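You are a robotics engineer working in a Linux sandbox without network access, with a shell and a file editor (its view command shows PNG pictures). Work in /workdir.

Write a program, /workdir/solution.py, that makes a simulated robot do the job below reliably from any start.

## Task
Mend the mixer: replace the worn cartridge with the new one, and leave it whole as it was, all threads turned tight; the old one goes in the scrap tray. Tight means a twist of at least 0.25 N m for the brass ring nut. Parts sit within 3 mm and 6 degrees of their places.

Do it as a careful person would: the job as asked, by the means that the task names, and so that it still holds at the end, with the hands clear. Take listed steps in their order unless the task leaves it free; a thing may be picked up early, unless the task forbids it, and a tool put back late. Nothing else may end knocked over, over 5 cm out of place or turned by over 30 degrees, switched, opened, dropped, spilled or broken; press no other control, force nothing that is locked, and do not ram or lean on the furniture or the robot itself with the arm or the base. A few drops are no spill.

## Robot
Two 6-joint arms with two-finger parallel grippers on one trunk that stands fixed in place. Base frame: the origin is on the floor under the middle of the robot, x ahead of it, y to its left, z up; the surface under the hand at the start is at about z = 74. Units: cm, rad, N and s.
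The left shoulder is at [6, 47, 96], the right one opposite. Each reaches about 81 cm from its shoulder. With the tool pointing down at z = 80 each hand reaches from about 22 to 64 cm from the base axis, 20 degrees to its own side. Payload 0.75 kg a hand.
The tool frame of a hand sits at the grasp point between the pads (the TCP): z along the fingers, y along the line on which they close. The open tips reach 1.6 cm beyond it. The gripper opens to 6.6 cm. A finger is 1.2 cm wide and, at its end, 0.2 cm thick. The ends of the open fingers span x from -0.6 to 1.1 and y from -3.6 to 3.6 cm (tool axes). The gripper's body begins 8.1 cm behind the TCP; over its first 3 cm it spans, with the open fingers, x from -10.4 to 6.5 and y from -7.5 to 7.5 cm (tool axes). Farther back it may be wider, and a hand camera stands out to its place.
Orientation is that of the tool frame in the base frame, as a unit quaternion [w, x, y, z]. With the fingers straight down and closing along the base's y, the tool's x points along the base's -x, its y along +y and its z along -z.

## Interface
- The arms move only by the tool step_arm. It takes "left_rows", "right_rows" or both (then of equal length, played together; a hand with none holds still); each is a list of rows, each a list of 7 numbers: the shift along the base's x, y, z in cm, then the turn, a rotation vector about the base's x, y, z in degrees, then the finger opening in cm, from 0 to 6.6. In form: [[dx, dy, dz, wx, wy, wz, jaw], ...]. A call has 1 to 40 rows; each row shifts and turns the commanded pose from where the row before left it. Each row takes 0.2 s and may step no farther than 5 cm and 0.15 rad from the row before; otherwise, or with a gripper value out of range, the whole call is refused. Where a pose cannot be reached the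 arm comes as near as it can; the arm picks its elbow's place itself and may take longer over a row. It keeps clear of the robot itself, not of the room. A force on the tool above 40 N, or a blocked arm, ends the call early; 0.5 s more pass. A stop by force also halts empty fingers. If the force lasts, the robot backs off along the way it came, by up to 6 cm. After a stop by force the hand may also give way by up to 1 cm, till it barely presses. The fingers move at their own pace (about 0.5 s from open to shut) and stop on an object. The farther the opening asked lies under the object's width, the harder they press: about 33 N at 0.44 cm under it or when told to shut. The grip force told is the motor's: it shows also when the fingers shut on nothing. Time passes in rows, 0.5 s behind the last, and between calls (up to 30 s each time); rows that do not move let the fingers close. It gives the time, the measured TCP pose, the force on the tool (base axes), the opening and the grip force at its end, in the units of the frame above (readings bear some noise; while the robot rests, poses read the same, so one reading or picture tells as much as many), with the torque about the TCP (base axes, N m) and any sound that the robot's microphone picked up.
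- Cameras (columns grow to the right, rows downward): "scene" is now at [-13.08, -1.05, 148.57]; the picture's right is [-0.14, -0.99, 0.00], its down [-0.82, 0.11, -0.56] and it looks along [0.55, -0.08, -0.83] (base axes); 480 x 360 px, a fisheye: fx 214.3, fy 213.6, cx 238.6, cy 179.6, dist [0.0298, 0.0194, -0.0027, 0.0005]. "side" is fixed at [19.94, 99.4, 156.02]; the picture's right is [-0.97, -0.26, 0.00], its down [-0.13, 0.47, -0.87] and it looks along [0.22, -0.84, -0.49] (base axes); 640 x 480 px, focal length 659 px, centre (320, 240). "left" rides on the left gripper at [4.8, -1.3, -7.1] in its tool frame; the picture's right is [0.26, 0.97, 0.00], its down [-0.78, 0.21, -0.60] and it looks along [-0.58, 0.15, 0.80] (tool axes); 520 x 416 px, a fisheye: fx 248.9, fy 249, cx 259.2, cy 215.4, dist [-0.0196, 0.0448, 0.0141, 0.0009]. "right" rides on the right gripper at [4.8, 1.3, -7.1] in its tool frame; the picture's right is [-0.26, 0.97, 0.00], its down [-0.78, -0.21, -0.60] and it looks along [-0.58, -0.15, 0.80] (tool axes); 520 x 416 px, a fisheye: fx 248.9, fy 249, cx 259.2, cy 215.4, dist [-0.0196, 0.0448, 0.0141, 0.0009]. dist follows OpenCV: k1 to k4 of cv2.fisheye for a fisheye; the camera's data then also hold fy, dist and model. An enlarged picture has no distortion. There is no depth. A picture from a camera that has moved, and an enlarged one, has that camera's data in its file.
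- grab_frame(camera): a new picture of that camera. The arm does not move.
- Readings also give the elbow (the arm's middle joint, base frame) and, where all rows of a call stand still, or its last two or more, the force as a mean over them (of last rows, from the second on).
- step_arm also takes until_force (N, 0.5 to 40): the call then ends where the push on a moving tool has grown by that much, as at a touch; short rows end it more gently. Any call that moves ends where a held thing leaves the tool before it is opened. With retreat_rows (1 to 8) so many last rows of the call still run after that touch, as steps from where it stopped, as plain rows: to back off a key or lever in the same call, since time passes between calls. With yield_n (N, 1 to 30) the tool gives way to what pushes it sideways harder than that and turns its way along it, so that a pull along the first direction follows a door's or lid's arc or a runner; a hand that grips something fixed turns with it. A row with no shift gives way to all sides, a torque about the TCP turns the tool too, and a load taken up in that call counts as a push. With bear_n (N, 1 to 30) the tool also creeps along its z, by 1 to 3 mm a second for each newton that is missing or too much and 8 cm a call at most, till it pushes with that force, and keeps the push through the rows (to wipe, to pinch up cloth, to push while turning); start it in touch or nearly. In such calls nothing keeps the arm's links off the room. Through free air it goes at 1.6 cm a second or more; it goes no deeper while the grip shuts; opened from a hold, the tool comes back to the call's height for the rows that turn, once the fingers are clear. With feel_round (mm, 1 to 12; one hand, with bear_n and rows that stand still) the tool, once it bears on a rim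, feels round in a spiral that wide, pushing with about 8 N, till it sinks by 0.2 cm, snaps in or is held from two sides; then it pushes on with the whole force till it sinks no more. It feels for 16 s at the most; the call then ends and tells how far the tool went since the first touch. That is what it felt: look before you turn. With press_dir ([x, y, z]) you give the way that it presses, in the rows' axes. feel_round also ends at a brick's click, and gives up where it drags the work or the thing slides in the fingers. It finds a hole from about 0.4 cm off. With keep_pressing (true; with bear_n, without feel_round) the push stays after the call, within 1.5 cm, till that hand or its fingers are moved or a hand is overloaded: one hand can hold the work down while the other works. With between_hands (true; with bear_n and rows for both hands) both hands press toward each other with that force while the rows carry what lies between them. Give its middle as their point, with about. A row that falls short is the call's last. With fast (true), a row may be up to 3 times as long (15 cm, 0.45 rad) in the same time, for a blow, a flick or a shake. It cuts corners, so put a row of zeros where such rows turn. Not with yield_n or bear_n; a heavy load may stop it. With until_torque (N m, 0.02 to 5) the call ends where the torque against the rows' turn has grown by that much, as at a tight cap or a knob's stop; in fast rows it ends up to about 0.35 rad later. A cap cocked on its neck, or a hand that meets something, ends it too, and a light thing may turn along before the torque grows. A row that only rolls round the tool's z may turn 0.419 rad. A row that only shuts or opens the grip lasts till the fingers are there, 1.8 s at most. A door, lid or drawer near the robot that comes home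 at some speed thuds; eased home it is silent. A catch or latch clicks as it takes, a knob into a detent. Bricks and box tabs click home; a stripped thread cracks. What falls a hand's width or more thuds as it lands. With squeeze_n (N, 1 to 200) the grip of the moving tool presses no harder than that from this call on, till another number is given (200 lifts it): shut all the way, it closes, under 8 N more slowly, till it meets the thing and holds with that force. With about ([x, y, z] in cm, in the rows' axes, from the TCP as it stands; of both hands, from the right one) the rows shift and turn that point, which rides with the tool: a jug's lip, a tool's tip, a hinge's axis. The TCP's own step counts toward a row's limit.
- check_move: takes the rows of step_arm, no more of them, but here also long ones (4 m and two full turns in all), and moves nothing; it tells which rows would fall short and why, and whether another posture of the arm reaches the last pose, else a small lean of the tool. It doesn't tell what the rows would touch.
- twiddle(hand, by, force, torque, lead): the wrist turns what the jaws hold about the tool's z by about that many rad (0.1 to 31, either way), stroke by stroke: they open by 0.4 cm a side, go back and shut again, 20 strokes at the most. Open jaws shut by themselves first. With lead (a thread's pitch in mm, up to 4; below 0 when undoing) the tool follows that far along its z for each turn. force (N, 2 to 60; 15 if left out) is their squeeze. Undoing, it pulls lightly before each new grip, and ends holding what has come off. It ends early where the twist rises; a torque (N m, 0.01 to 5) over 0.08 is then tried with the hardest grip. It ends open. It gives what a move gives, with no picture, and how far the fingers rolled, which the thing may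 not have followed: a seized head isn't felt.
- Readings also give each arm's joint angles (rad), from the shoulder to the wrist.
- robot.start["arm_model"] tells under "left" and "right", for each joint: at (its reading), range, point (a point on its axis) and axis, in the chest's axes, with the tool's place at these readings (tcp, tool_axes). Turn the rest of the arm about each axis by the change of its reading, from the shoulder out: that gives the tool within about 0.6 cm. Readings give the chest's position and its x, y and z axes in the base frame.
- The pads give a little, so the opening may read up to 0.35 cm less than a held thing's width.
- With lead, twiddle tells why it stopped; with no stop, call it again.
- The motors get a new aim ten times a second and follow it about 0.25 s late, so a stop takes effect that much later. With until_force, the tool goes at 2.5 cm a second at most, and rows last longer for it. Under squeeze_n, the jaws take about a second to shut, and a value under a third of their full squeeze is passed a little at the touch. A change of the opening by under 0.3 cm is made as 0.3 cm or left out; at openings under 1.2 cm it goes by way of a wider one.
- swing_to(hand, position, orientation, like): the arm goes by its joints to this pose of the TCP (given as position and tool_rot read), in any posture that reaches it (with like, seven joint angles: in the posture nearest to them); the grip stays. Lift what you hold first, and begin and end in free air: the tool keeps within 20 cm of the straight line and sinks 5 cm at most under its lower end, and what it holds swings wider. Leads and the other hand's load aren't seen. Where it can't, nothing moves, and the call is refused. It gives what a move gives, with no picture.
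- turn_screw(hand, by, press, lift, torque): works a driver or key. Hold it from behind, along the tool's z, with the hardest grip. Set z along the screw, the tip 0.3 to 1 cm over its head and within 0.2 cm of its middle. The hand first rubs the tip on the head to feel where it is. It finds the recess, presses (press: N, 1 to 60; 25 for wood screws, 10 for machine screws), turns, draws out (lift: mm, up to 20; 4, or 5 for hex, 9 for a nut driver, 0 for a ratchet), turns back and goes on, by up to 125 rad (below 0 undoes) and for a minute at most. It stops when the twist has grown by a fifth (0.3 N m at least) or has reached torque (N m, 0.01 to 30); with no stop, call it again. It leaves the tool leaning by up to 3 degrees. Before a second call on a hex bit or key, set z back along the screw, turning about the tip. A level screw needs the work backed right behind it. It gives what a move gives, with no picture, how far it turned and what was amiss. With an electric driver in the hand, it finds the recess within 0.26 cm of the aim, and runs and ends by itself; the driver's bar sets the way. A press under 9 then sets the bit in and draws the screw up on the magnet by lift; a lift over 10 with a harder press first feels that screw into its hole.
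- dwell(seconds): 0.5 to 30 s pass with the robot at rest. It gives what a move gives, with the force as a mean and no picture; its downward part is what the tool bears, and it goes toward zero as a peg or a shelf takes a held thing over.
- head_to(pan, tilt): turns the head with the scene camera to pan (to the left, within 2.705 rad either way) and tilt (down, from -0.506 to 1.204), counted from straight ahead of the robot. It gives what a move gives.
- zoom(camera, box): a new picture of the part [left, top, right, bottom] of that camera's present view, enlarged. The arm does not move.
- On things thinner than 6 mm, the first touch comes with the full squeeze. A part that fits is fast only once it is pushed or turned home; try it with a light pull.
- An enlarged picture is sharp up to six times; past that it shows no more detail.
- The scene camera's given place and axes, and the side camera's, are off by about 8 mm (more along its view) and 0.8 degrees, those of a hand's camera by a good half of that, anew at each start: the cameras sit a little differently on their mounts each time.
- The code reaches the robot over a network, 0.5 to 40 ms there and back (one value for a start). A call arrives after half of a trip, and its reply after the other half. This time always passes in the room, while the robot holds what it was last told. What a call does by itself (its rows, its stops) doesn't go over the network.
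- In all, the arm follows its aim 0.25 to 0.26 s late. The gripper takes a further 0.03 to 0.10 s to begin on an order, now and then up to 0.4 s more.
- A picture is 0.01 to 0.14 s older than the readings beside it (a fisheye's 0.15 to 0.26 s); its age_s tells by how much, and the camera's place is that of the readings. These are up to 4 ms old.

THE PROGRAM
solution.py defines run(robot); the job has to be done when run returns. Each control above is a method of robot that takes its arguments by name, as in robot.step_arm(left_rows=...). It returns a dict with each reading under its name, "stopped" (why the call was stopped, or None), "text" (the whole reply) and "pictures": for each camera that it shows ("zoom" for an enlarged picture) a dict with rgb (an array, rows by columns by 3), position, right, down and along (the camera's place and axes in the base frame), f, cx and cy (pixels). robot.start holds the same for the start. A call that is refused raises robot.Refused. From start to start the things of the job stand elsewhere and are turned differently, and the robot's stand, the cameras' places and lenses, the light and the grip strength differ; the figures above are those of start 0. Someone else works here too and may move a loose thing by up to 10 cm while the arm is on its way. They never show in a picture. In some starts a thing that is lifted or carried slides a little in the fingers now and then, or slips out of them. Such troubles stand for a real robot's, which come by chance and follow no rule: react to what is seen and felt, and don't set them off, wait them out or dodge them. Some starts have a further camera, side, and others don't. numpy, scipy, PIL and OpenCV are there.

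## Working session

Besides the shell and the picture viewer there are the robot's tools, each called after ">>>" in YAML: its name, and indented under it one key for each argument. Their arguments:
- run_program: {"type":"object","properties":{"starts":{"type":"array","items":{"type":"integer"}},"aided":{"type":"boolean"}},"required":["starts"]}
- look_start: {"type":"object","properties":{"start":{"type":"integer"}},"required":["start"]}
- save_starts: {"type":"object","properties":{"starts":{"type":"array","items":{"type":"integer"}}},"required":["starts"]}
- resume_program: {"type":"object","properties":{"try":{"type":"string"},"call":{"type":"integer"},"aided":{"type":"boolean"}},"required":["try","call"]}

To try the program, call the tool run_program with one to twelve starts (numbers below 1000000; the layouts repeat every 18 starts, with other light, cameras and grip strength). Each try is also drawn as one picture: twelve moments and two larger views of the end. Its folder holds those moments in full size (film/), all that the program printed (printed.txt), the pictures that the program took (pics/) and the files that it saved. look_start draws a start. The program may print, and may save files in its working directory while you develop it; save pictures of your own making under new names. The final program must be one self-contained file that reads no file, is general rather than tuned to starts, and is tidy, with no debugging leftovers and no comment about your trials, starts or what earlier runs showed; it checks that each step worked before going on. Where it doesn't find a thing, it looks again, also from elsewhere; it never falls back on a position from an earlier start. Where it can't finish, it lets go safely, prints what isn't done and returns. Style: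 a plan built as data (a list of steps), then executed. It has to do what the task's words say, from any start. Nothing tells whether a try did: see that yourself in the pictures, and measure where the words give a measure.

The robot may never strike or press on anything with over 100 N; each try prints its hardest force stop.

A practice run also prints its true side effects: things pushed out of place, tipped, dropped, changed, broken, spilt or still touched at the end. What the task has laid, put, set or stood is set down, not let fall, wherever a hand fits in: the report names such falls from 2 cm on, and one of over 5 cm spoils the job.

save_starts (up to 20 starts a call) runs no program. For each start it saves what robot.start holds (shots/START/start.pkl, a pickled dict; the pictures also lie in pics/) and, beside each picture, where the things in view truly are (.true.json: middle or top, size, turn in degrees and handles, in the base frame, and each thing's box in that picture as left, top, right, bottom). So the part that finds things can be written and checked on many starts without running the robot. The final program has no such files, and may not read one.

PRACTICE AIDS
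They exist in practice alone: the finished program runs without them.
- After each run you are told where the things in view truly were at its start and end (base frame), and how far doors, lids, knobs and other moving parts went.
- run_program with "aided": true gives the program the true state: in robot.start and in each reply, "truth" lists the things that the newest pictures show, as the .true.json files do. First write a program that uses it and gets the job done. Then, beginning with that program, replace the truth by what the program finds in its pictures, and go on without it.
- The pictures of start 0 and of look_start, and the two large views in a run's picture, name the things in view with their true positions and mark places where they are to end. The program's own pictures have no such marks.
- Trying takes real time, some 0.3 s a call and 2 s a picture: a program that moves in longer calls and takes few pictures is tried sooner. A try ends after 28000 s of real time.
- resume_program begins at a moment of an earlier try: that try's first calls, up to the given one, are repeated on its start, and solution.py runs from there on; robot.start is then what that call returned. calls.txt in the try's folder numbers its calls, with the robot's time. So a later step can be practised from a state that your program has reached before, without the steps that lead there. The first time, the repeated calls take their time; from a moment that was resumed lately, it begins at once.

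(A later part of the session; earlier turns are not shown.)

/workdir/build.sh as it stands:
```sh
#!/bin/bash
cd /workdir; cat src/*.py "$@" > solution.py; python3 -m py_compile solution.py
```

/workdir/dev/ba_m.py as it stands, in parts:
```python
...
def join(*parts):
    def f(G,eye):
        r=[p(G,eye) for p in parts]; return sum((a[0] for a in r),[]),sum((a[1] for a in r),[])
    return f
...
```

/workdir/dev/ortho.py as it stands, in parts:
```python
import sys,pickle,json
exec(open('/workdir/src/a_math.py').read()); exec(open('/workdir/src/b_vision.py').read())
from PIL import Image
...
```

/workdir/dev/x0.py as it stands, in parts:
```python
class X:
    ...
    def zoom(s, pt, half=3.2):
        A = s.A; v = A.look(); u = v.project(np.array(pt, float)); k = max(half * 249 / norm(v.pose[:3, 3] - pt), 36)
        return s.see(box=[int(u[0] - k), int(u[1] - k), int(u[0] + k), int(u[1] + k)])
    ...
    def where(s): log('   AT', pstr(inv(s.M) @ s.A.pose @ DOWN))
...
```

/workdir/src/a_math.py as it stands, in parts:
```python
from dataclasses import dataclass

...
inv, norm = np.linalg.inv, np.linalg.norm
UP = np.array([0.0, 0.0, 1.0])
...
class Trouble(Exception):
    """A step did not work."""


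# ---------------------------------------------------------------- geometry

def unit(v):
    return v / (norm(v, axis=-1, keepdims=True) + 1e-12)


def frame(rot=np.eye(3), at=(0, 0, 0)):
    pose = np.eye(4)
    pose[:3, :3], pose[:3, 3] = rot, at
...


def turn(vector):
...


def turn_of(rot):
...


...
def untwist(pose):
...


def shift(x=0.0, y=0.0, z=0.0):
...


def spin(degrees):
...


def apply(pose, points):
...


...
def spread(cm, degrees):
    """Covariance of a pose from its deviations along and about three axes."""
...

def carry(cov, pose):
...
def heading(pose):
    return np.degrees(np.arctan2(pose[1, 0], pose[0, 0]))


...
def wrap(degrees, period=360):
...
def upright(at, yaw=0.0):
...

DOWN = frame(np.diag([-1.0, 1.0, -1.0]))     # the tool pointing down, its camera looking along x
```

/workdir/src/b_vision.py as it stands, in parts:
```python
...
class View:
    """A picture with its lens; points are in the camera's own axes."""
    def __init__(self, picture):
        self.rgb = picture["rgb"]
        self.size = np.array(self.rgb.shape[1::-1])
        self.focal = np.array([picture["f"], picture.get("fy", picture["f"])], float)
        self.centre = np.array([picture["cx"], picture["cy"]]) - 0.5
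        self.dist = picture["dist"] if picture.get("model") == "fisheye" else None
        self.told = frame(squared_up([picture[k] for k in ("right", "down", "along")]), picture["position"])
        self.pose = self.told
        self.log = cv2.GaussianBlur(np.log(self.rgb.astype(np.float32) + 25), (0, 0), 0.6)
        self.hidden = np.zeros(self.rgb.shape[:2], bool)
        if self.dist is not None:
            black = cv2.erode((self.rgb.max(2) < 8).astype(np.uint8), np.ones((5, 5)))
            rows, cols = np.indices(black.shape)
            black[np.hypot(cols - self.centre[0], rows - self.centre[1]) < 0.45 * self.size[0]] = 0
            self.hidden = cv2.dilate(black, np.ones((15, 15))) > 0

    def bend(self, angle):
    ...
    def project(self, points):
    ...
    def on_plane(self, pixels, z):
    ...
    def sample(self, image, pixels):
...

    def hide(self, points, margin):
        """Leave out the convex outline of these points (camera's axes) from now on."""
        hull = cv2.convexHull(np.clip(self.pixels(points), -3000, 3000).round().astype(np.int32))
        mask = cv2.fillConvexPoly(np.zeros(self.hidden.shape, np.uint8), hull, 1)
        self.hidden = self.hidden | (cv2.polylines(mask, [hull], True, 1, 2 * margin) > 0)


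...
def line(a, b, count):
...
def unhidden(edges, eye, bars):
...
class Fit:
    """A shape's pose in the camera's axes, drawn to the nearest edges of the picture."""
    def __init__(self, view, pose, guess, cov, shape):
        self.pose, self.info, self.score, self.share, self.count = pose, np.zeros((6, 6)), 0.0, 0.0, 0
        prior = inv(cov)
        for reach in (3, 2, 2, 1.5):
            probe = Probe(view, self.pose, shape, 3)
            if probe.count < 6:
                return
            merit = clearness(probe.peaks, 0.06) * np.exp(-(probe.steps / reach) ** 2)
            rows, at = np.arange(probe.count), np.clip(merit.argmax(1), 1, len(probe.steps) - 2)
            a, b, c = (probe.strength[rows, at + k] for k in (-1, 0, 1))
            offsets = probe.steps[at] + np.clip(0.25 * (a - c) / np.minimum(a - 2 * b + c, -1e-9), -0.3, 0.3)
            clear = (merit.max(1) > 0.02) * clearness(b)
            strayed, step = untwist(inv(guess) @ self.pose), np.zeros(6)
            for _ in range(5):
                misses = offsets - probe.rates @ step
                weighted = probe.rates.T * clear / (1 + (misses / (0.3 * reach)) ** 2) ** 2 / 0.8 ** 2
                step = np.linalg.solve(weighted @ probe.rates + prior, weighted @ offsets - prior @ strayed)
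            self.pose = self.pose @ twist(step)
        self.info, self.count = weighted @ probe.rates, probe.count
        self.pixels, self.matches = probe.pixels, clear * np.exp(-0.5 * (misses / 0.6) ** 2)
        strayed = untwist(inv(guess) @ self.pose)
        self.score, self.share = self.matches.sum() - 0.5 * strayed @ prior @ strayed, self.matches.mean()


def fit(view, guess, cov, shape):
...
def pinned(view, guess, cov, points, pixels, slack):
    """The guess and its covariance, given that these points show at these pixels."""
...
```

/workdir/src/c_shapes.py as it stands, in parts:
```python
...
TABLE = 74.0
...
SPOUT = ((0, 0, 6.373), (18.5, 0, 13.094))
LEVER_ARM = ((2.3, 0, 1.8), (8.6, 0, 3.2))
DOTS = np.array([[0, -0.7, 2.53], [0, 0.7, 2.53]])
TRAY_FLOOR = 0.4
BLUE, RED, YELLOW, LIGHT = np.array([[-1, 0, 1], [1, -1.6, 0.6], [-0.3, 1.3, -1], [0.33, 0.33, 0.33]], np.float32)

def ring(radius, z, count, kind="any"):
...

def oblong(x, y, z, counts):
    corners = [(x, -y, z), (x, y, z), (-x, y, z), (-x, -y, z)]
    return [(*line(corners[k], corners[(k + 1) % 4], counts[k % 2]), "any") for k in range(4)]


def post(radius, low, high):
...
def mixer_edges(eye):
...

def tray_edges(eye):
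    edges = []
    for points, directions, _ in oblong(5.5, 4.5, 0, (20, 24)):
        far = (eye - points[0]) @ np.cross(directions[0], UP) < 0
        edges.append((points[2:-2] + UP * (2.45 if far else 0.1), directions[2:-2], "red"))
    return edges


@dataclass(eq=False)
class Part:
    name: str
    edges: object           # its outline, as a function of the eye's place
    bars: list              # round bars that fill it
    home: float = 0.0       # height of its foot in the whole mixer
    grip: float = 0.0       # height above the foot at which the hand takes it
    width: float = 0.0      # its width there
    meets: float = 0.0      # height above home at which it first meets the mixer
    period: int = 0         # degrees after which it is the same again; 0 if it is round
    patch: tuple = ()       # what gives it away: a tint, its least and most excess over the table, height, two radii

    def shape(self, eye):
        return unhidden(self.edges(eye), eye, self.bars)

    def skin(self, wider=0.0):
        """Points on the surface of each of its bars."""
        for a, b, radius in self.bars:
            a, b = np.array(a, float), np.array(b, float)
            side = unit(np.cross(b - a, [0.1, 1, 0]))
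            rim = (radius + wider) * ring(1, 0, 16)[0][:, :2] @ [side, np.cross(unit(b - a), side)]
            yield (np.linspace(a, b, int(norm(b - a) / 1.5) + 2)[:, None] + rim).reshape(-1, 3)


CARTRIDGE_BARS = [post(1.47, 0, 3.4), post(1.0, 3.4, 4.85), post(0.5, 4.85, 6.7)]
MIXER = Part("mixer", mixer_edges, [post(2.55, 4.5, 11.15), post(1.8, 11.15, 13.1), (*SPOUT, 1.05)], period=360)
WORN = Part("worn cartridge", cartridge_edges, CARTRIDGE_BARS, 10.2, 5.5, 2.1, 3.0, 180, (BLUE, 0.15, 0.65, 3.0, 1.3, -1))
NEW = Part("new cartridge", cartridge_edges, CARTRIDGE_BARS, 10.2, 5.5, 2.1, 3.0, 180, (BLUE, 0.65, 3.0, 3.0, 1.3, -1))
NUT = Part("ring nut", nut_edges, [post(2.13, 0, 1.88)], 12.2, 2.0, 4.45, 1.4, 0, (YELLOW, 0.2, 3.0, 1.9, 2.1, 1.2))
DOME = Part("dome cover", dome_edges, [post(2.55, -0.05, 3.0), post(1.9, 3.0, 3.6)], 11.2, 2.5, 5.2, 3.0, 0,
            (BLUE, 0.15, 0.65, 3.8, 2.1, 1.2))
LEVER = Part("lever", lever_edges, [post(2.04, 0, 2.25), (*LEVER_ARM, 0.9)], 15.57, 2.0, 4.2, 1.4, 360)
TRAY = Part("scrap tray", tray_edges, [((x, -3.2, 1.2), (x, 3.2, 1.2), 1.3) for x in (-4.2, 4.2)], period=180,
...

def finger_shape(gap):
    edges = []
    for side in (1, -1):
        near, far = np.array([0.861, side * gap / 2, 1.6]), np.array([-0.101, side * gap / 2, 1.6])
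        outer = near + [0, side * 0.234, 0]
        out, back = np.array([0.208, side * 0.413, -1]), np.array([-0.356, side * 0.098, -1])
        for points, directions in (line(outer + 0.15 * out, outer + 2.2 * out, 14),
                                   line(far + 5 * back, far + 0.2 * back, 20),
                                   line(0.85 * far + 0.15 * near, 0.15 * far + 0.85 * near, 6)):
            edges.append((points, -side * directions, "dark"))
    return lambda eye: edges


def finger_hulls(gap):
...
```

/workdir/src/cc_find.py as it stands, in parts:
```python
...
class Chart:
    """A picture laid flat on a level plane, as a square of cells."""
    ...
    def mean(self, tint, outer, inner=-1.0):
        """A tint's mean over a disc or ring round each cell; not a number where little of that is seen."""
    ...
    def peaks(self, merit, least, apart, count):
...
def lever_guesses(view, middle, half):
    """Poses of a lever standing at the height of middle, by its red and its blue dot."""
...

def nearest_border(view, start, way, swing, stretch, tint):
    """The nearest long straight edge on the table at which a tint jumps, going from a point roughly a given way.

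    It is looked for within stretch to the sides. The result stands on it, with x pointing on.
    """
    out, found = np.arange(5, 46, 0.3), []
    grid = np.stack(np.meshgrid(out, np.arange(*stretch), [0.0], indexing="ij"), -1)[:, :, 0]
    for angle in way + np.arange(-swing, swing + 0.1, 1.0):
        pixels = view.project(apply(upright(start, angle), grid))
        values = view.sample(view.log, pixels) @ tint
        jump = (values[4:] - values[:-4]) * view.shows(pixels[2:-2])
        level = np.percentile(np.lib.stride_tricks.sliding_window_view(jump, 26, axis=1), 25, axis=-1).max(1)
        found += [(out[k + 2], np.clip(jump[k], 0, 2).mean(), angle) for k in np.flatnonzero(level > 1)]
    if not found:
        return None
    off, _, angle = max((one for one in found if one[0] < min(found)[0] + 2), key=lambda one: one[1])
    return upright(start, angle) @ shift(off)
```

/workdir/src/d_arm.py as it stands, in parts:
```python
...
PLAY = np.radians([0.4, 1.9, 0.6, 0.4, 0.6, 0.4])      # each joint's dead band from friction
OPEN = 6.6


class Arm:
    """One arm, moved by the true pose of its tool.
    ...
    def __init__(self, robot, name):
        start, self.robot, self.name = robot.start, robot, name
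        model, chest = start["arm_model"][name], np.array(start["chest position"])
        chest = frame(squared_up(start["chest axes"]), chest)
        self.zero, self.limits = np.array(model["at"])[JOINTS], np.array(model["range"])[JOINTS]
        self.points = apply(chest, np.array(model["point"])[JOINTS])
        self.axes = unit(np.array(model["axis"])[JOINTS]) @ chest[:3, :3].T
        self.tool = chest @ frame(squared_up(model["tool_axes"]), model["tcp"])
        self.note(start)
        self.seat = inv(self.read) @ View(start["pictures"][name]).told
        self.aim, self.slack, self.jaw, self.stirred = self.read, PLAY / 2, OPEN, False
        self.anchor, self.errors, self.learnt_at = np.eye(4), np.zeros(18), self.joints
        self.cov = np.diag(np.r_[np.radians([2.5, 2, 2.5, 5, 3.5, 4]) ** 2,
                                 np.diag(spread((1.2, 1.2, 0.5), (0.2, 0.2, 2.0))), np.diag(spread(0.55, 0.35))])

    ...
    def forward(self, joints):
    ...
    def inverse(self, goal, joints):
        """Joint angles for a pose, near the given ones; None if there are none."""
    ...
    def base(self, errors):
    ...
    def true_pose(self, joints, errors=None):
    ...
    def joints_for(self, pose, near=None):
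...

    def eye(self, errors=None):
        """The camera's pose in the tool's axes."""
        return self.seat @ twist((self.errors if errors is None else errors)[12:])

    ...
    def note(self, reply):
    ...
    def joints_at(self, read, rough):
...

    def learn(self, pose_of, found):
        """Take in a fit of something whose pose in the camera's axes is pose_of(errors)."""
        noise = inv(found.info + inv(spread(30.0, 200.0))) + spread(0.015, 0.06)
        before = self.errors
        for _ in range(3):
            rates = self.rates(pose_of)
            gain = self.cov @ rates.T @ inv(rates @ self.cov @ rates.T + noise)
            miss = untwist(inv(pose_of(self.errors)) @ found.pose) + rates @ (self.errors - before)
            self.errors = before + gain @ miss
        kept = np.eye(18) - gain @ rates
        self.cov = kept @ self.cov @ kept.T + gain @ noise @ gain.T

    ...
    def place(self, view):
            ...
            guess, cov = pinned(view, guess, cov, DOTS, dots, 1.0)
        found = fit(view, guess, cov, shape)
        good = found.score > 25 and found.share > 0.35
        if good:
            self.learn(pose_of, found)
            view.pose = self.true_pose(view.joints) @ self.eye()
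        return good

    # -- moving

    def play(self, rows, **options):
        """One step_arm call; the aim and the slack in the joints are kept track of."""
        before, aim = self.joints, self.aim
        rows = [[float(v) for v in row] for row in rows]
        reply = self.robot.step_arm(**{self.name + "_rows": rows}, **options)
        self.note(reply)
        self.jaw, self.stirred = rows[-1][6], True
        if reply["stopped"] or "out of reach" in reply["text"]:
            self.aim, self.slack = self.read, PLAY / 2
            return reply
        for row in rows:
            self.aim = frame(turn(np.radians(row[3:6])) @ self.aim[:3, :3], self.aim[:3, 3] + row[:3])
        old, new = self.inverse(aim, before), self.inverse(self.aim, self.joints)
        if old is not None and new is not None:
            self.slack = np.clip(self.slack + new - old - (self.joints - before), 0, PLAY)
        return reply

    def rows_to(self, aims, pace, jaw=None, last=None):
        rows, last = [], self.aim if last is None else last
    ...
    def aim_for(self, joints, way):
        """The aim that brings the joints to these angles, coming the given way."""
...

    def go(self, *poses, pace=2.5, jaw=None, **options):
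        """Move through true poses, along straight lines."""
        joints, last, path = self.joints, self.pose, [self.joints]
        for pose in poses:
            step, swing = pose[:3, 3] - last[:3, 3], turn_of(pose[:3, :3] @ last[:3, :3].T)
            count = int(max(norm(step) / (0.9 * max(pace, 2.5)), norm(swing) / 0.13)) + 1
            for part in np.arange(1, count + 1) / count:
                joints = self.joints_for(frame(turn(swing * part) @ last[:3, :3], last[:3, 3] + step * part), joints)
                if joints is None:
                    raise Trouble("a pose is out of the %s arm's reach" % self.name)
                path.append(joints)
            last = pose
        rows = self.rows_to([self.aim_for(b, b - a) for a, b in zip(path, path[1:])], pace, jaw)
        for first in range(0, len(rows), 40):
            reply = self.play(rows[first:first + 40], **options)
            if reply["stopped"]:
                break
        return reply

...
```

```bash
cd /workdir && cp -r src /tmp/src_before && python3 - <<'E'
s=open('src/a_math.py').read()
s=s.replace('''    return np.degrees(np.arctan2(pose[1, 0], pose[0, 0]))''','''    return np.degrees(np.arctan2(pose[..., 1, 0], pose[..., 0, 0]))''')
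s=s.replace('''DOWN = frame(''','''def pitch(degrees):
    return frame(turn([0, np.radians(degrees), 0]))


def apart(one, other):
    """The distance and the angle between two poses."""
    step = untwist(inv(one) @ other)
    return norm(step[:3]), np.degrees(norm(step[3:]))


def between(poses, cm):
    """Poses along the straight lines through the given ones, without the first."""
    for last, pose in zip(poses, poses[1:]):
        step, swing = pose[:3, 3] - last[:3, 3], turn_of(pose[:3, :3] @ last[:3, :3].T)
        count = int(max(norm(step) / cm, norm(swing) / 0.13)) + 1
        for part in np.arange(1, count + 1) / count:
            yield frame(turn(swing * part) @ last[:3, :3], last[:3, 3] + step * part)


DOWN = frame(''')
open('src/a_math.py','w').write(s)

s=open('src/b_vision.py').read()
s=s.replace('''    def hide(self, points, margin):''','''    def box(self, points, least):
        """A square of the picture round these points, at least so many pixels wide."""
        pixels = self.project(points) + 0.5
        half = np.clip(np.ptp(pixels, axis=0).max() / 2, least / 2, self.size.min() / 2)
        middle = np.clip((pixels.min(0) + pixels.max(0)) / 2, half, self.size - half)
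        return [int(edge) for edge in (*middle - half, *middle + half)]

    def hide_part(self, part, pose):
        for points in part.skin(0.15):
            self.hide(apply(inv(self.pose) @ pose, points), 2)

    def hide(self, points, margin):''')
s=s.replace('''self.count = pose, np.zeros((6, 6)), 0.0, 0.0, 0
''','''self.count = pose, np.zeros((6, 6)), 0.0, 0.0, 0
        self.cov = cov
''')
s=s.replace('''        self.pixels, self.matches = probe.pixels,''','''        self.cov = inv(self.info + prior)
        self.pixels, self.matches = probe.pixels,''')
open('src/b_vision.py','w').write(s)

s=open('src/c_shapes.py').read()
a=s.index('def tray_edges'); b=s.index('def finger_shape')
s=s[:a]+'''def tray_edges(eye):
    edges = []
    for points, directions, _ in oblong(5.4, 4.4, 0, (20, 24)):
        far = (eye - points[0]) @ np.cross(directions[0], UP) < 0
        edges.append((points[2:-2] + UP * (2.4 if far else 0.1), directions[2:-2], "red"))
    return edges


def rim_bars(x, y, z, radius):
    corners = [(x, -y, z), (x, y, z), (-x, y, z), (-x, -y, z)]
    return [(corners[k - 1], corners[k], radius) for k in range(4)]


@dataclass(eq=False)
class Part:
    name: str
    edges: object           # its outline, as a function of the eye's place
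    bars: list              # round bars that fill it
    home: float = 0.0       # height of its foot in the whole mixer
    meets: float = 0.0      # height above home at which it first meets the mixer
    grip: float = 0.0       # height above the foot at which the hand takes it
    width: float = 0.0      # its width there
    period: int = 0         # degrees after which it is the same again; 0 if it is round
    yaws: tuple = (0,)      # turns to try in looking for it
    patch: tuple = ()       # its colour: a tint, least and most excess over the table's, height, outer and inner radius

    def shape(self, eye):
        return unhidden(self.edges(eye), eye, self.bars)

    def skin(self, wider=0.0):
        """Points on the surface of each of its bars."""
        skins = []
        for a, b, radius in self.bars:
            a, b = np.array(a, float), np.array(b, float)
            side = unit(np.cross(b - a, [0.3, 1, 0]))
            rim = ring(radius + wider, 0, 4 + int(4 * radius))[0][:, :2] @ [side, np.cross(unit(b - a), side)]
            skins.append((np.linspace(a, b, int(norm(b - a) / 1.8) + 2)[:, None] + rim).reshape(-1, 3))
        return skins


MIXER = Part("mixer", mixer_edges, [post(2.55, 4.5, 11.15), post(1.8, 11.15, 13.1), (*SPOUT, 1.05),
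                                    *rim_bars(4.6, 7.1, 3.9, 0.4), ((0, -10, 0), (0, 10, 0), 1.0)])
NEW = Part("new cartridge", cartridge_edges, [post(1.47, 0, 3.4), post(1.0, 3.4, 4.85), post(0.5, 4.85, 6.7)],
           home=10.2, meets=3.0, grip=5.5, width=2.1, period=180, yaws=(0, 45), patch=(BLUE, 0.65, 3, 3.0, 1.3, -1))
WORN = replace(NEW, name="worn cartridge", patch=(BLUE, 0.12, 0.65, 3.0, 1.3, -1))
NUT = Part("ring nut", nut_edges, [post(2.13, 0, 1.88)],
           home=12.2, meets=2.6, grip=2.05, width=4.45, patch=(YELLOW, 0.2, 3, 1.9, 2.1, 1.2))
DOME = Part("dome cover", dome_edges, [post(2.55, -0.05, 3.0), post(1.9, 3.0, 3.6)],
            home=11.2, meets=3.0, grip=2.5, width=5.2, patch=(BLUE, 0.15, 0.65, 3.8, 2.1, 1.2))
LEVER = Part("lever", lever_edges, [post(2.04, 0, 2.25), (*LEVER_ARM, 0.9)],
             home=15.57, meets=1.4, grip=2.0, width=4.2, period=360)
TRAY = Part("scrap tray", tray_edges, rim_bars(5.1, 4.1, 2.0, 0.25),
            period=180, yaws=(0, 45, 90, 135), patch=(RED, 0.3, 3, 1.2, 5.0, -1))


def mixer_shape(heights, doubtful=None):
    """The mixer with parts at these heights. A cartridge has play in it, so its own edges are left out."""
    bars = MIXER.bars[:3] + [(a + UP * z, b + UP * z, r) for part, z in heights.items() for a, b, r in part.bars]

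    def shape(eye):
        edges = mixer_edges(eye)
        for part, z in heights.items():
            if part not in (WORN, NEW, doubtful):
                edges += [(points + UP * z, *rest) for points, *rest in part.edges(eye - UP * z)]
        return unhidden(edges, eye, bars)
    return shape


'''+s[b:]
s=s.replace('''    corners = [(x, -y, z), (x, y, z), (-x, y, z), (-x, -y, z)]
    return [(*line(corners[k], corners[(k + 1) % 4], counts[k % 2]), "any") for k in range(4)]
''','''    return [(*line(a, b, counts[k % 2]), "any") for k, (a, b, _) in enumerate(rim_bars(x, y, z, 0))]
''')
s=s.replace('''def rim_bars(x, y, z, radius):
    corners = [(x, -y, z), (x, y, z), (-x, y, z), (-x, -y, z)]
    return [(corners[k - 1], corners[k], radius) for k in range(4)]


''','')
s=s.replace('''def oblong(''','''def rim_bars(x, y, z, radius):
    corners = [(x, -y, z), (x, y, z), (-x, y, z), (-x, -y, z)]
    return [(corners[k], corners[(k + 1) % 4], radius) for k in range(4)]


def oblong(''')
s=s.replace('TRAY_FLOOR = 0.4\n','''LUGS = np.array([[-1.68, 0, 2.9], [1.68, 0, 2.9]])
THREAD = 0.45           # how far the ring nut rises till it is free: three turns
TRAY_FLOOR = 0.4
''')
open('src/c_shapes.py','w').write(s)
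s=open('src/a_math.py').read().replace('import dataclass','import dataclass, replace')
open('src/a_math.py','w').write(s)

s=open('src/cc_find.py').read()
s=s.replace('''def nearest_border(''','''def guesses(view, part, middle, half):
    """Poses on the table at which a part's colours show, within half cm of middle."""
    if part is LEVER:
        return lever_guesses(view, middle, half)
    tint, least, most, height, outer, inner = part.patch
    chart = Chart(view, middle + UP * height, half, max(outer / 12, half / 100, 0.2))
    merit = chart.mean(tint, outer, inner)
    if np.isnan(merit).all():
        return []
    merit = np.minimum(merit - np.nanmedian(merit), np.fmin(merit - chart.mean(tint, outer + 4, outer + 1.5) + 0.1, 9))
    return [upright(at - UP * height) for level, at in chart.peaks(merit, least, 2 * outer + 1, 10) if level < most]


def closer(camera, view, part, rough):
    """A part's fit in an enlarged picture, after a rough one in the view."""
    pose = view.pose @ rough.pose
    close = camera.enlarge(apply(pose, np.vstack(part.skin(0.7))))
    guess, cov = inv(close.pose) @ pose, 6 * rough.cov + spread(0.04, (0.4, 0.4, 4 if part.period else 0.1))
    return close, fit(close, guess, cov, part.shape)


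def lugs_sorted_out(view, found):
    """A cartridge's fit or the one a quarter turn on, whichever has the lugs right."""
    def merit(one):
        return one.score + 5 * np.mean(view.sample(view.log, view.pixels(apply(one.pose, LUGS))[None]) @ BLUE)
    cov, turned = spread(0.05, 1.0), found.pose @ spin(90)
    return max((Fit(view, pose, pose, cov, NEW.shape) for pose in (found.pose, turned)), key=merit)


def stood(view, pose):
    """A pose in the camera's axes, slid along the line of sight and set upright on the table."""
    return upright(view.on_plane(view.pixels(pose[:3, 3]), TABLE), heading(view.pose @ pose))


def nearest_border(''')
s+='''

class Head:
    """The scene camera, turned to the table."""

    def __init__(self, robot):
        self.robot = robot
        robot.head_to(pan=0, tilt=0.95)
        robot.dwell(seconds=0.6)
        self.wide = View(robot.grab_frame(camera="scene")["pictures"]["scene"])

    def enlarge(self, points):
        return View(self.robot.zoom(camera="scene", box=self.wide.box(points, 60))["pictures"]["zoom"])

    def look(self, middle, half):
        return self.enlarge(middle + half * np.array([[x, y, 0] for x in (-1, 1) for y in (-1, 0, 1)]))
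'''
open('src/cc_find.py','w').write(s)

s=open('src/d_arm.py').read()
s=s.replace('''OPEN = 6.6
''','''OPEN = 6.6
PAD = 0.25                                             # the pads' middle, along the tool's x
''')
s=s.replace('''        self.anchor, self.errors, self.learnt_at''','''        self.held, self.hold, self.strain, self.wide = None, None, 0.0, None
        self.parking = upright((27, np.copysign(44, self.points[0, 1]), 106)) @ DOWN
        self.anchor, self.errors, self.learnt_at''')
s=s.replace('''    def eye(self, errors=None):''','''    def wrist(self, poses):
        """Where the wrist is from the shoulder, for poses of the tool."""
        wrist = inv(self.tool) @ np.r_[self.points[4], 1]
        return (inv(self.base(self.errors)) @ poses @ wrist)[..., :3] - self.points[1]

    def reaches(self, poses, bend=32):
        """Whether the elbow stays bent by so many degrees."""
        straightest = self.base(self.errors) @ self.forward(np.radians([0, 0, bend, 0, 0, 0]))[0]
        return norm(self.wrist(poses), axis=-1) <= norm(self.wrist(straightest))

    def bearing(self, poses):
        wrist = self.wrist(poses)
        return np.degrees(np.arctan2(wrist[..., 1], wrist[..., 0]))

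    def askew(self, poses):
        """The hand's turn about the vertical, from the middle of the wrist's range."""
        return wrap(heading(poses @ DOWN) - self.bearing(poses))

    def facing(self, at, askew=0.0, tilt=0.0):
        """The tool at a point, tilted away from the shoulder and then turned."""
        return upright(at, self.bearing(upright(at) @ DOWN) + askew) @ pitch(-tilt) @ DOWN

    def within_reach(self, pose):
        for _ in range(80):
            if self.reaches(pose, 28):
                break
            pose = shift(*-0.5 * unit(self.wrist(pose)[:2])) @ pose
        return pose

    def eye(self, errors=None):''')
a=s.index('    def learn(self'); b=s.index('    # -- moving')
s=s[:a]+'''    def learn(self, pose_of, found, loose=spread(0.015, 0.06)):
        """Take in a fit of something whose pose in the camera's axes is pose_of(errors), give or take loose."""
        noise, before = inv(found.info + inv(spread(30.0, 200.0))) + loose, self.errors
        for _ in range(3):
            rates = self.rates(pose_of)
            gain = self.cov @ rates.T @ inv(rates @ self.cov @ rates.T + noise)
            miss = untwist(inv(pose_of(self.errors)) @ found.pose) + rates @ (self.errors - before)
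            self.errors = before + gain @ miss
        kept = np.eye(18) - gain @ rates
        self.cov = kept @ self.cov @ kept.T + gain @ noise @ gain.T

    def rest(self):
        for _ in range(4):
            before = self.read
            self.note(self.robot.dwell(seconds=0.6))
            if norm((self.read - before)[:3, 3]) < 0.035:
                break
        self.stirred = False

    def look(self):
        """A picture from the hand, once that is at rest."""
        if self.stirred:
            self.rest()
        self.wide = self.placed(View(self.robot.grab_frame(camera=self.name)["pictures"][self.name]))
        moved = abs(self.wide.joints - self.learnt_at)[:5].sum()
        self.cov[:6, :6] += np.diag(np.radians([0.1, 0.2, 0.25, 0.3, 0.3, 0.3]) ** 2) * (0.03 + min(moved, 1.0))
        self.learnt_at = self.wide.joints
        return self.wide

    def enlarge(self, points):
        view = View(self.robot.zoom(camera=self.name, box=self.wide.box(points, 80))["pictures"]["zoom"])
        return self.placed(view, inv(self.wide.told) @ view.told, self.wide.joints)

    def placed(self, view, swivel=np.eye(4), joints=None):
        """The view with its true pose, and with the fingers left out."""
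        view.joints = self.joints_at(view.told @ inv(self.seat), self.joints) if joints is None else joints
        view.swivel, view.hidden = swivel, view.rim
        view.pose = self.camera(view, self.errors)
        for hull in finger_hulls(self.gap):
            view.hide(apply(inv(self.eye() @ swivel), hull), 3)
        return view

    def camera(self, view, errors):
        return self.true_pose(view.joints, errors) @ self.eye(errors) @ view.swivel

    def learn_seat(self, view):
        """Learn from the fingers how the camera sits on the hand."""
        def pose_of(errors):
            return inv(self.eye(errors))
        rates, view.hidden = self.rates(pose_of), view.rim
        found = fit(view, pose_of(self.errors), rates @ self.cov @ rates.T + spread(0.02, 0.05), finger_shape(self.gap))
        if found.share > 0.55:
            self.learn(pose_of, found)
        self.placed(view)
        return found.share > 0.55

    def doubt(self, view, pose):
        """The covariance of a known pose as the camera sees it."""
        rates = self.rates(lambda errors: inv(self.camera(view, errors)) @ pose)
        return 2 * rates @ self.cov @ rates.T

    def learn_place(self, view, mixer, shape, dots=None):
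        """Learn from the mixer where the hand is; dots are the pixels of the lever's dots."""
        guess, cov = inv(view.pose) @ mixer, self.doubt(view, mixer) + spread(0.04, 0.15)
        if dots is not None:
            guess, cov = pinned(view, guess, cov, DOTS + UP * LEVER.home, dots, 1.0)
        found = fit(view, guess, cov, shape)
        good = found.score > 25 and found.share > 0.35
        if good:
            self.learn(lambda errors: inv(self.camera(view, errors)) @ mixer, found)
            view.pose = self.camera(view, self.errors)
        return good

    def learn_level(self, view, found):
        """Learn from a thing that stands on the table how high the hand is and how it leans."""
        pose = stood(view, found.pose)
        self.learn(lambda errors: inv(self.camera(view, errors)) @ pose, found, spread((20, 20, 0.1), (0.6, 0.6, 90)))
        view.pose = self.camera(view, self.errors)

    def measure_hold(self, view):
        """See where the held part sits in the fingers."""
        part, play = self.held, spread((0.25, 0.25, 0.25), (3, 3, 5 if self.held.period else 0.1))
        self.placed(view)
        rough = fit(view, inv(self.eye()) @ self.hold, carry(play, shift(z=part.grip)), part.shape)
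        close, found = closer(self, view, part, rough)
        if found.share < 0.3:
            raise Trouble("the %s is not seen in the hand as it should be" % part.name)
        self.hold = self.eye() @ close.swivel @ found.pose

'''+s[b:]
a=s.index('        self.jaw, self.stirred = rows'); b=s.index('        for row in rows:\n            self.aim')
s=s[:a]+'''        self.jaw, self.stirred = rows[-1][6], True
        halted = reply["stopped"] or "out of reach" in reply["text"]
        if halted:
            self.aim, self.slack, self.strain = self.read, PLAY / 2, 0.0
        if self.held and self.gap < self.held.width - 0.7:
            part, self.held = self.held, None
            raise Lost(part)
        if halted and options:
            return reply
        if halted:
            raise Trouble("the %s arm was stopped: %s" % (self.name, reply["stopped"] or "out of reach"))
'''+s[b:]
a=s.index('    def go(self')
s=s[:a]+'''    def joints_along(self, poses):
        path = [self.joints]
        for pose in poses:
            path.append(self.joints_for(pose, path[-1]))
            if path[-1] is None:
                raise Trouble("a pose is out of the %s arm's reach" % self.name)
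        return path

    def go(self, *poses, pace=2.5, jaw=None):
        """Move through true poses, along straight lines."""
        path = self.joints_along(between([self.pose, *poses], 0.9 * max(pace, 2.5)))
        rows = self.rows_to([self.aim_for(b, b - a) for a, b in zip(path, path[1:])], pace, jaw)
        self.strain = 0.0
        for first in range(0, len(rows), 40):
            self.play(rows[first:first + 40])

    def settle(self, pose, tip=0.0, within=0.04, tries=7):
        """Bring the tool finely down to a true pose; tip is how far along the tool the point lies that counts.

        The joints stick and slip at a crawl, so the same brisk way down is repeated with a better aim.
        """
        _, goal, top = self.joints_along([pose, shift(z=2.6) @ pose])
        way = np.copysign(np.maximum(abs(goal - top), 1.6 * PLAY), goal - top)
        self.go(self.true_pose(goal - way))
        aim = self.inverse(self.aim_for(goal, way), goal)
        for done in range(tries):
            top, end = self.forward(aim - way - np.copysign(PLAY, way))[0], self.forward(aim)[0]
            self.play(self.rows_to([top], 1.5) + [[0] * 6 + [self.jaw]] + self.rows_to([end], 0.9, last=top))
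            if self.is_at(pose, tip, within):
                return
            aim = aim + (goal - self.joints) * (0.9 if done < 2 else 0.6)

    def is_at(self, pose, tip, within):
        miss = (self.pose - pose) @ [0, 0, tip, 1]
        return norm(miss[:2]) < within and abs(miss[2]) < 0.25 and apart(self.pose, pose)[1] < 0.4 + 8 * within

    def lower(self, cm):
        """Go straight on down; what the tool falls short of that is kept as strain."""
        before, aim, count = self.pose, self.inverse(self.aim, self.joints), int(abs(cm) / 0.6) + 1
        now, *path = self.joints_along(shift(z=-cm * k / count) @ before for k in range(1, count + 1))
        reply = self.play(self.rows_to([self.forward(aim + joints - now)[0] for joints in path], 5))
        self.strain += cm - (before - self.pose)[2, 3]
        return reply

    def lower_to(self, pose, beyond=0.0):
        return self.lower((self.pose - pose)[2, 3] - self.strain + beyond)

    def ease(self):
        if self.strain > 0.3:
            self.lower(-self.strain)

    def roll(self, degrees, pace=20, **options):
        """Turn the downward tool about its own axis, counter-clockwise as seen from above."""
        count = int(abs(degrees) / pace) + 1
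        return self.play([[0, 0, 0, *-self.aim[:3, 2] * degrees / count, self.jaw]] * count, **options)

    def grip(self, jaw):
        if jaw > 0:
            self.held = None
        self.play([[0] * 6 + [jaw]] * 2)

    def shut_on(self, part):
        self.grip(0)
        if not -0.45 < self.gap - part.width < 0.25:
            raise Trouble("the fingers did not close on the %s" % part.name)
'''
open('src/d_arm.py','w').write(s)
s=open('src/b_vision.py').read()
s=s.replace('''        self.hidden = np.zeros(self.rgb.shape[:2], bool)
''','''        self.rim = np.zeros(self.rgb.shape[:2], bool)
''').replace('''            self.hidden = cv2.dilate(black, np.ones((15, 15))) > 0
''','''            self.rim = cv2.dilate(black, np.ones((15, 15))) > 0
        self.hidden = self.rim
''')
open('src/b_vision.py','w').write(s)
s=open('src/a_math.py').read()
s=s.replace('''    """A step did not work."""
''','''    """A step did not work."""


class Lost(Trouble):
    """A part has slipped out of the fingers."""

    def __init__(self, part):
        super().__init__("the %s slipped out of the hand" % part.name)
        self.part = part
''')
open('src/a_math.py','w').write(s)
E
cat > src/e_bench.py <<'E'


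# ---------------------------------------------------------------- the table, and room on it

LIFT = 3.0              # the open hand waits so far over a grip
LEAFLET_LEAN = 0.5      # cm back for each cm up
TILTS = (0, 15, 28)     # a tilted hand reaches farther


def hand_boxes(jaw, part=None, hold=None):
    """Opposite corners of boxes round the hand and what it holds, in the tool's axes."""
    boxes = [((-1.0, -jaw / 2 - 1.1, -0.5), (1.4, jaw / 2 + 1.1, 1.6)),
             ((-2.0, -jaw / 2 - 2.4, -3.0), (2.4, jaw / 2 + 2.4, -0.5)),
             ((-3.5, -6.5, -8.1), (3.2, 6.5, -3.0)),
             ((2.0, -4.5, -10.0), (7.0, 4.5, -5.2)),
             ((-10.4, -7.5, -20.0), (7.5, 7.5, -8.1))]
    for points in part.skin(0.1) if part else []:
        boxes.append((apply(hold, points).min(0), apply(hold, points).max(0)))
    return np.array(boxes)


def grip_on(part, tilt=0.0, pad=PAD):
    """The tool's pose in the axes of the part that it takes."""
    return shift(z=part.grip) @ pitch(-tilt) @ DOWN @ shift(x=-pad)


def poses_at(spots, yaws):
    """Upright poses, by spot and yaw."""
    poses = np.tile([spin(yaw) for yaw in yaws], (len(spots), 1, 1, 1))
    poses[..., :3, 3] = np.array(spots)[:, None]
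    return poses


class Bench:
    """Where the things are, and where a hand fits in."""

    def __init__(self, mixer, borders, leaflet):
        self.mixer, self.borders, self.leaflet = mixer, borders, leaflet
        self.seated = {part: part.home for part in (WORN, NUT, DOME, LEVER)}
        self.places = {}

    def pose(self, part):
        return self.mixer @ shift(z=self.seated[part]) if part in self.seated else self.places[part]

    def forget(self, part):
        self.seated.pop(part, None)
        self.places.pop(part, None)

    def inland(self, spots):
        """How far points lie from the table's edges."""
        return np.min([-apply(inv(border), spots)[..., 0] for border in self.borders], axis=0)

    def obstacles(self, but=None):
        things = [(part, self.pose(part)) for part in (*self.seated, *self.places) if part is not but]
        return np.vstack([apply(pose, np.vstack(part.skin(0.1))) for part, pose in [(MIXER, self.mixer), *things]])

    def room(self, tools, boxes, but=None, table=False):
        """For poses of the tool, the least distance from boxes that ride with it to anything else."""
        points, least = self.obstacles(but), []
        corners = np.array([[x, y, z] for box in boxes for x in box[:, 0] for y in box[:, 1] for z in box[:, 2]])
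        for tool in tools:
            local, placed = (points - tool[:3, 3]) @ tool[:3, :3], apply(tool, corners)
            outside = np.maximum(np.maximum(boxes[:, :1] - local, local - boxes[:, 1:]), 0)
            least.append(np.sqrt((outside ** 2).sum(-1).min()))
            if self.leaflet is not None:
                least[-1] = min(least[-1], (apply(inv(self.leaflet), placed) @ unit(np.array([-1, 0, LEAFLET_LEAN]))).min())
            if table:
                least[-1] = min(least[-1], placed[:, 2].min() - TABLE)
        return np.array(least)

    def merits(self, arm, tools, boxes, but):
        """How well poses of the tool suit an arm; minus infinity where they don't."""
        askew, merit = abs(arm.askew(tools)), np.full(tools.shape[:-2], -np.inf)
        tilted = tools[..., 2, 2] > -0.985
        fit_for = arm.reaches(tools) & arm.reaches(shift(z=LIFT + 2.6) @ tools, 28) & (askew < np.where(tilted, 35, 125))
        room = self.room(tools[fit_for], boxes, but)
        merit[fit_for] = np.where(room > 0.8, np.minimum(room, 3) - 0.008 * askew[fit_for], -np.inf)
        return merit

    def best_grip(self, arm, part, tilts, pad=PAD):
        """The best pose of the tool to take a part in, and its tilt; None if there is none."""
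        pose = self.pose(part)
        yaws = heading(pose) + np.array([0, 180]) if part is LEVER else np.arange(0, 360, 15)
        options = []
        for tilt in tilts:
            tools = poses_at([pose[:3, 3]], yaws)[0] @ grip_on(part, tilt, pad)
            there = [distance < 9 and angle < 6 for distance, angle in (apart(arm.pose, tool) for tool in tools)]
            merit = self.merits(arm, tools, hand_boxes(OPEN), part) - 0.05 * tilt + np.array(there)
            options.append((merit.max(), tools[merit.argmax()], tilt))
        merit, *best = max(options, key=lambda option: option[0])
        return best if merit > -np.inf else None

    def setting_merits(self, arm, part, grip, spots):
        """The best pose to set a part down in at each spot, and its merit."""
        poses = poses_at(spots, np.arange(0, 360, 20))
        merit = self.merits(arm, poses @ grip, hand_boxes(OPEN, part, inv(grip)), part)
        return poses[np.arange(len(spots)), merit.argmax(1)], merit.max(1)

    def best_spot(self, arm, part, grip, taker=None, tilts=(0,)):
        """A free pose on the table for a part held with a grip, where the taker can get it; None if there is none."""
        steps = np.arange(-30, 30.1, 1.5)
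        spots = self.mixer[:3, 3] + [[x, y, 0] for x in steps for y in steps if 12 < np.hypot(x, y) < 30]
        inland = self.inland(spots)
        free = norm(spots[:, None, :2] - self.obstacles(part)[:, :2], axis=-1).min(1)
        merit = 0.5 * np.minimum(inland, 7) + 0.4 * np.minimum(free, 7) - 0.04 * norm(spots - self.mixer[:3, 3], axis=1)
        keep = (inland > 3.8) & (free > 3.8)
        spots, merit = spots[keep], merit[keep]
        poses, own = self.setting_merits(arm, part, grip, spots)
        if taker is None:
            merit = merit + own + 0.15 * np.minimum(abs(spots[:, 1]), 10)
        else:
            taken = [self.setting_merits(taker, part, grip_on(part, tilt), spots)[1] - 0.05 * tilt for tilt in tilts]
            merit = merit + own + np.max(taken, axis=0)
        return poses[merit.argmax()] if np.isfinite(merit).any() else None

    def tray_spot(self, arm, grip):
        """A pose in the tray for the worn cartridge, held with a grip; None if there is none."""
        offsets = np.array([[x, y, TRAY_FLOOR] for x in (-2, -1, 0, 1, 2) for y in (-1.2, 0, 1.2)])
        tray = self.places.pop(TRAY)
        poses, merit = self.setting_merits(arm, WORN, grip, apply(tray, offsets))
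        self.places[TRAY] = tray
        merit = merit - 0.4 * norm(offsets[:, :2], axis=1)
        return poses[merit.argmax()] if np.isfinite(merit).any() else None

    def route(self, arm, goal):
        """Poses to go through to a goal, no higher than it takes to keep clear."""
        start, boxes = arm.pose, hand_boxes(arm.gap if arm.held else OPEN, arm.held, arm.hold)
        swing = arm.askew(goal) + arm.bearing(goal) - arm.askew(start) - arm.bearing(start)
        ends, options = self.room([start, goal], boxes, table=True).min(), []
        for height in np.arange(max(start[2, 3], goal[2, 3]) - 6, 112, 2.0):
            a, b = (pose if pose[2, 3] > height else arm.within_reach(shift(z=height - pose[2, 3]) @ pose)
                    for pose in (start, goal))
            stops = [a, arm.within_reach(frame((spin(swing / 2) @ start)[:3, :3], (a + b)[:3, 3] / 2)), b, goal]
            room = self.room(between([start, *stops], 1.5), boxes, table=True)
            if room.min() >= min(0.8, ends - 0.2):
                options.append(((np.maximum(3.5 - room, 0) ** 2).sum() + 0.2 * height, stops))
                if room.min() > 3.5:
                    break
        if not options:
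            raise Trouble("the %s arm finds no free way" % arm.name)
        return min(options, key=lambda option: option[0])[1]
E
cat > src/f_job.py <<'E'


# ---------------------------------------------------------------- the job

STROKE = 120            # the wrist turns the nut from so many degrees on one side to as many on the other
TIGHT = 0.55            # N m as read; the reading holds some friction
AREAS = [((47, -20), 26), ((47, 0), 26), ((47, 20), 26)]      # middles and half widths of what lies within reach


class Job:
    def __init__(self, robot):
        self.robot, self.arms = robot, [Arm(robot, name) for name in ("right", "left")]
        self.head = self.bench = self.main = None

    # -- getting about

    def park(self, arm):
        if apart(arm.pose, arm.parking)[0] > 5:
            arm.go(*(self.bench.route(arm, arm.parking) if self.bench else [arm.parking]), pace=2.5 if arm.held else 4)

    def travel(self, arm, goal):
        for other in self.arms:
            if other is not arm:
                self.park(other)
        arm.go(*self.bench.route(arm, goal), pace=2.0 if arm.held else 3.0, jaw=None if arm.held else OPEN)

    def rise(self, arm, cm, pace=1.0):
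        arm.go(arm.within_reach(shift(z=cm) @ arm.pose), pace=pace)

    def let_go(self, arm):
        arm.ease()
        arm.grip(OPEN)
        self.rise(arm, LIFT + 1)

    # -- looking

    def survey(self):
        """Find the mixer and the table's edges."""
        for arm in self.arms:
            self.park(arm)
        self.head = Head(self.robot)
        mixer = self.find_mixer()
        at, view = mixer[:3, 3], self.head.look(np.array([46, 0, TABLE]), 42)
        front = nearest_border(view, at, 180, 4, (-35, 35), -LIGHT / 0.2)
        if front is None:
            raise Trouble("the table's edge is not seen")
        sides = [nearest_border(view, at, way, 4, (-15, 15), -LIGHT / 0.2) for way in (-90, 90)]
        leaflet = nearest_border(view, at + [-3, 25, 0], 0, 24, (-25, 25), BLUE / 0.09)
        self.bench = Bench(mixer, [edge for edge in (front, *sides, leaflet) if edge is not None], leaflet)
        self.arms.sort(key=lambda arm: norm(arm.points[1] - at))
        self.main = self.arms[0]

    def find_mixer(self):
        shape = mixer_shape({part: part.home for part in (WORN, NUT, DOME, LEVER)})
        for middle, half in AREAS:
            view = self.head.look(np.array([*middle, TABLE + 8]), half)
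            for lever in lever_guesses(view, np.array([*middle, TABLE + LEVER.home]), half):
                guess, cov = inv(view.pose) @ lever @ shift(z=-LEVER.home), spread((2, 2, 0.8), (0.8, 0.8, 8))
                dots = view.project(apply(lever, DOTS))
                found = fit(view, *pinned(view, guess, cov, DOTS + UP * LEVER.home, dots, 1.0), shape)
                if found.share > 0.45:
                    return stood(view, found.pose)
        raise Trouble("the mixer is not seen")

    def calibrate(self):
        """Let each hand learn its true place from a few views of the mixer."""
        mixer, shape = self.bench.mixer, mixer_shape(self.bench.seated)
        for arm in self.arms[::-1]:
            arm.anchor, good = mixer, 0
            tilt, turns = (0, (0, 55, -55, 25, -25, 90)) if arm is self.main else (25, (0, 25, -25, 10, -10, 35))
            for askew in turns:
                self.travel(arm, arm.within_reach(arm.facing(apply(mixer, (0, 0, 24 if good else 27)), askew, tilt)))
                view = arm.look()
                if arm.learn_seat(view):
                    levers = [] if good else lever_guesses(view, apply(mixer, UP * LEVER.home), 10)
                    options = [view.project(apply(lever, DOTS)) for lever in levers] + [None]
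                    good += any(arm.learn_place(view, mixer, shape, dots) for dots in options)
                if good == 3:
                    break
            else:
                raise Trouble("the %s hand's camera does not see the mixer" % arm.name)

    def sight_mixer(self, arm, doubtful=None):
        view = arm.look()
        if arm.held:
            view.hide_part(arm.held, arm.pose @ arm.hold)
        if not arm.learn_place(view, self.bench.mixer, mixer_shape(self.bench.seated, doubtful)):
            raise Trouble("the mixer does not look as it should")
        return view

    def sight(self, camera, part, middle=None, half=14):
        """Look for a part on the table, round middle or its last place. True if it is found."""
        last = self.bench.places.get(part)
        middle, hand = last[:3, 3] if middle is None else middle, camera is not self.head
        view = camera.look() if hand else camera.look(middle, half)
        for thing in (MIXER, *self.bench.seated):
            view.hide_part(thing, self.bench.mixer if thing is MIXER else self.bench.pose(thing))
        if hand and camera.held:
            view.hide_part(camera.held, camera.pose @ camera.hold)
        options = [guess for guess in guesses(view, part, middle, half) if self.bench.inland(guess[:3, 3]) > -1][:4]
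        if last is not None:
            options.sort(key=lambda guess: apart(guess, last)[0])
            options.insert(sum(apart(guess, last)[0] < 2.5 for guess in options), last)
        cov = spread((0.7, 0.7, 0.4), (1.5, 1.5, 15 if part.period else 0.1))
        for guess in options:
            rough = max((fit(view, inv(view.pose) @ guess @ spin(yaw), cov, part.shape) for yaw in part.yaws),
                        key=lambda one: one.score)
            if rough.share < 0.25 or rough.score < 10:
                continue
            close, found = closer(camera, view, part, rough)
            if found.share < 0.3:
                continue
            if hand and part is NEW:
                found = lugs_sorted_out(close, found)
            if hand and part is not TRAY:
                camera.learn_level(close, found)
            self.bench.places[part] = stood(close, found.pose)
            return True
        return False

    def search(self, part):
        """Look for a part all over the table: with the head, then with the hands."""
        self.bench.forget(part)
        for arm in self.arms:
            self.park(arm)
        if any(self.sight(self.head, part, np.array([*middle, TABLE]), half) for middle, half in AREAS):
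            return
        for arm in self.arms:
            for far, side in ((35, 0), (50, 0), (50, -12), (35, 14)):
                at = np.array([far, side * np.sign(arm.parking[1, 3]), TABLE])
                self.travel(arm, arm.within_reach(arm.facing(at + 26 * UP)))
                if self.sight(arm, part, at, 22):
                    return
        raise Trouble("the %s is not seen" % part.name)

    def locate(self, part):
        if part not in self.bench.places and part not in self.bench.seated:
            self.search(part)

    # -- taking and setting down

    def reach_for(self, arm, part, tilts=(0,), pad=PAD):
        """Bring the open fingers round a part, in the mixer or on the table."""
        seen = False
        for _ in range(7):
            grip = self.bench.best_grip(arm, part, tilts, pad)
            if grip is None:
                raise Trouble("the %s hand cannot get at the %s" % (arm.name, part.name))
            ready = shift(z=LIFT) @ grip[0]
            if seen and arm.is_at(ready, 0, 0.15):
                return arm.lower_to(grip[0])
            distance, angle = apart(arm.pose, ready)
            if seen and distance < 5 and angle < 10:
                arm.settle(ready, within=0.08)
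            else:
                self.travel(arm, arm.within_reach(shift(z=2.6) @ ready))
            seen = self.sight_mixer(arm) if part in self.bench.seated else self.sight(arm, part)
            if not seen:
                self.search(part)
        raise Trouble("the hand does not come to rest over the %s" % part.name)

    def take(self, arm, part, tilts=(0,)):
        self.reach_for(arm, part, tilts)
        arm.shut_on(part)
        arm.held, arm.hold = part, inv(arm.pose) @ self.bench.pose(part)

    def pick_up(self, arm, part, tilts=(0,)):
        self.take(arm, part, tilts)
        self.bench.forget(part)
        self.rise(arm, 3.5)
        arm.measure_hold(arm.look())

    def clear_of_mixer(self, part):
        """The pose of a part that hangs clear over the mixer's axis."""
        top = max(apply(self.bench.mixer, MIXER.skin()[1])[:, 2].max() - TABLE,
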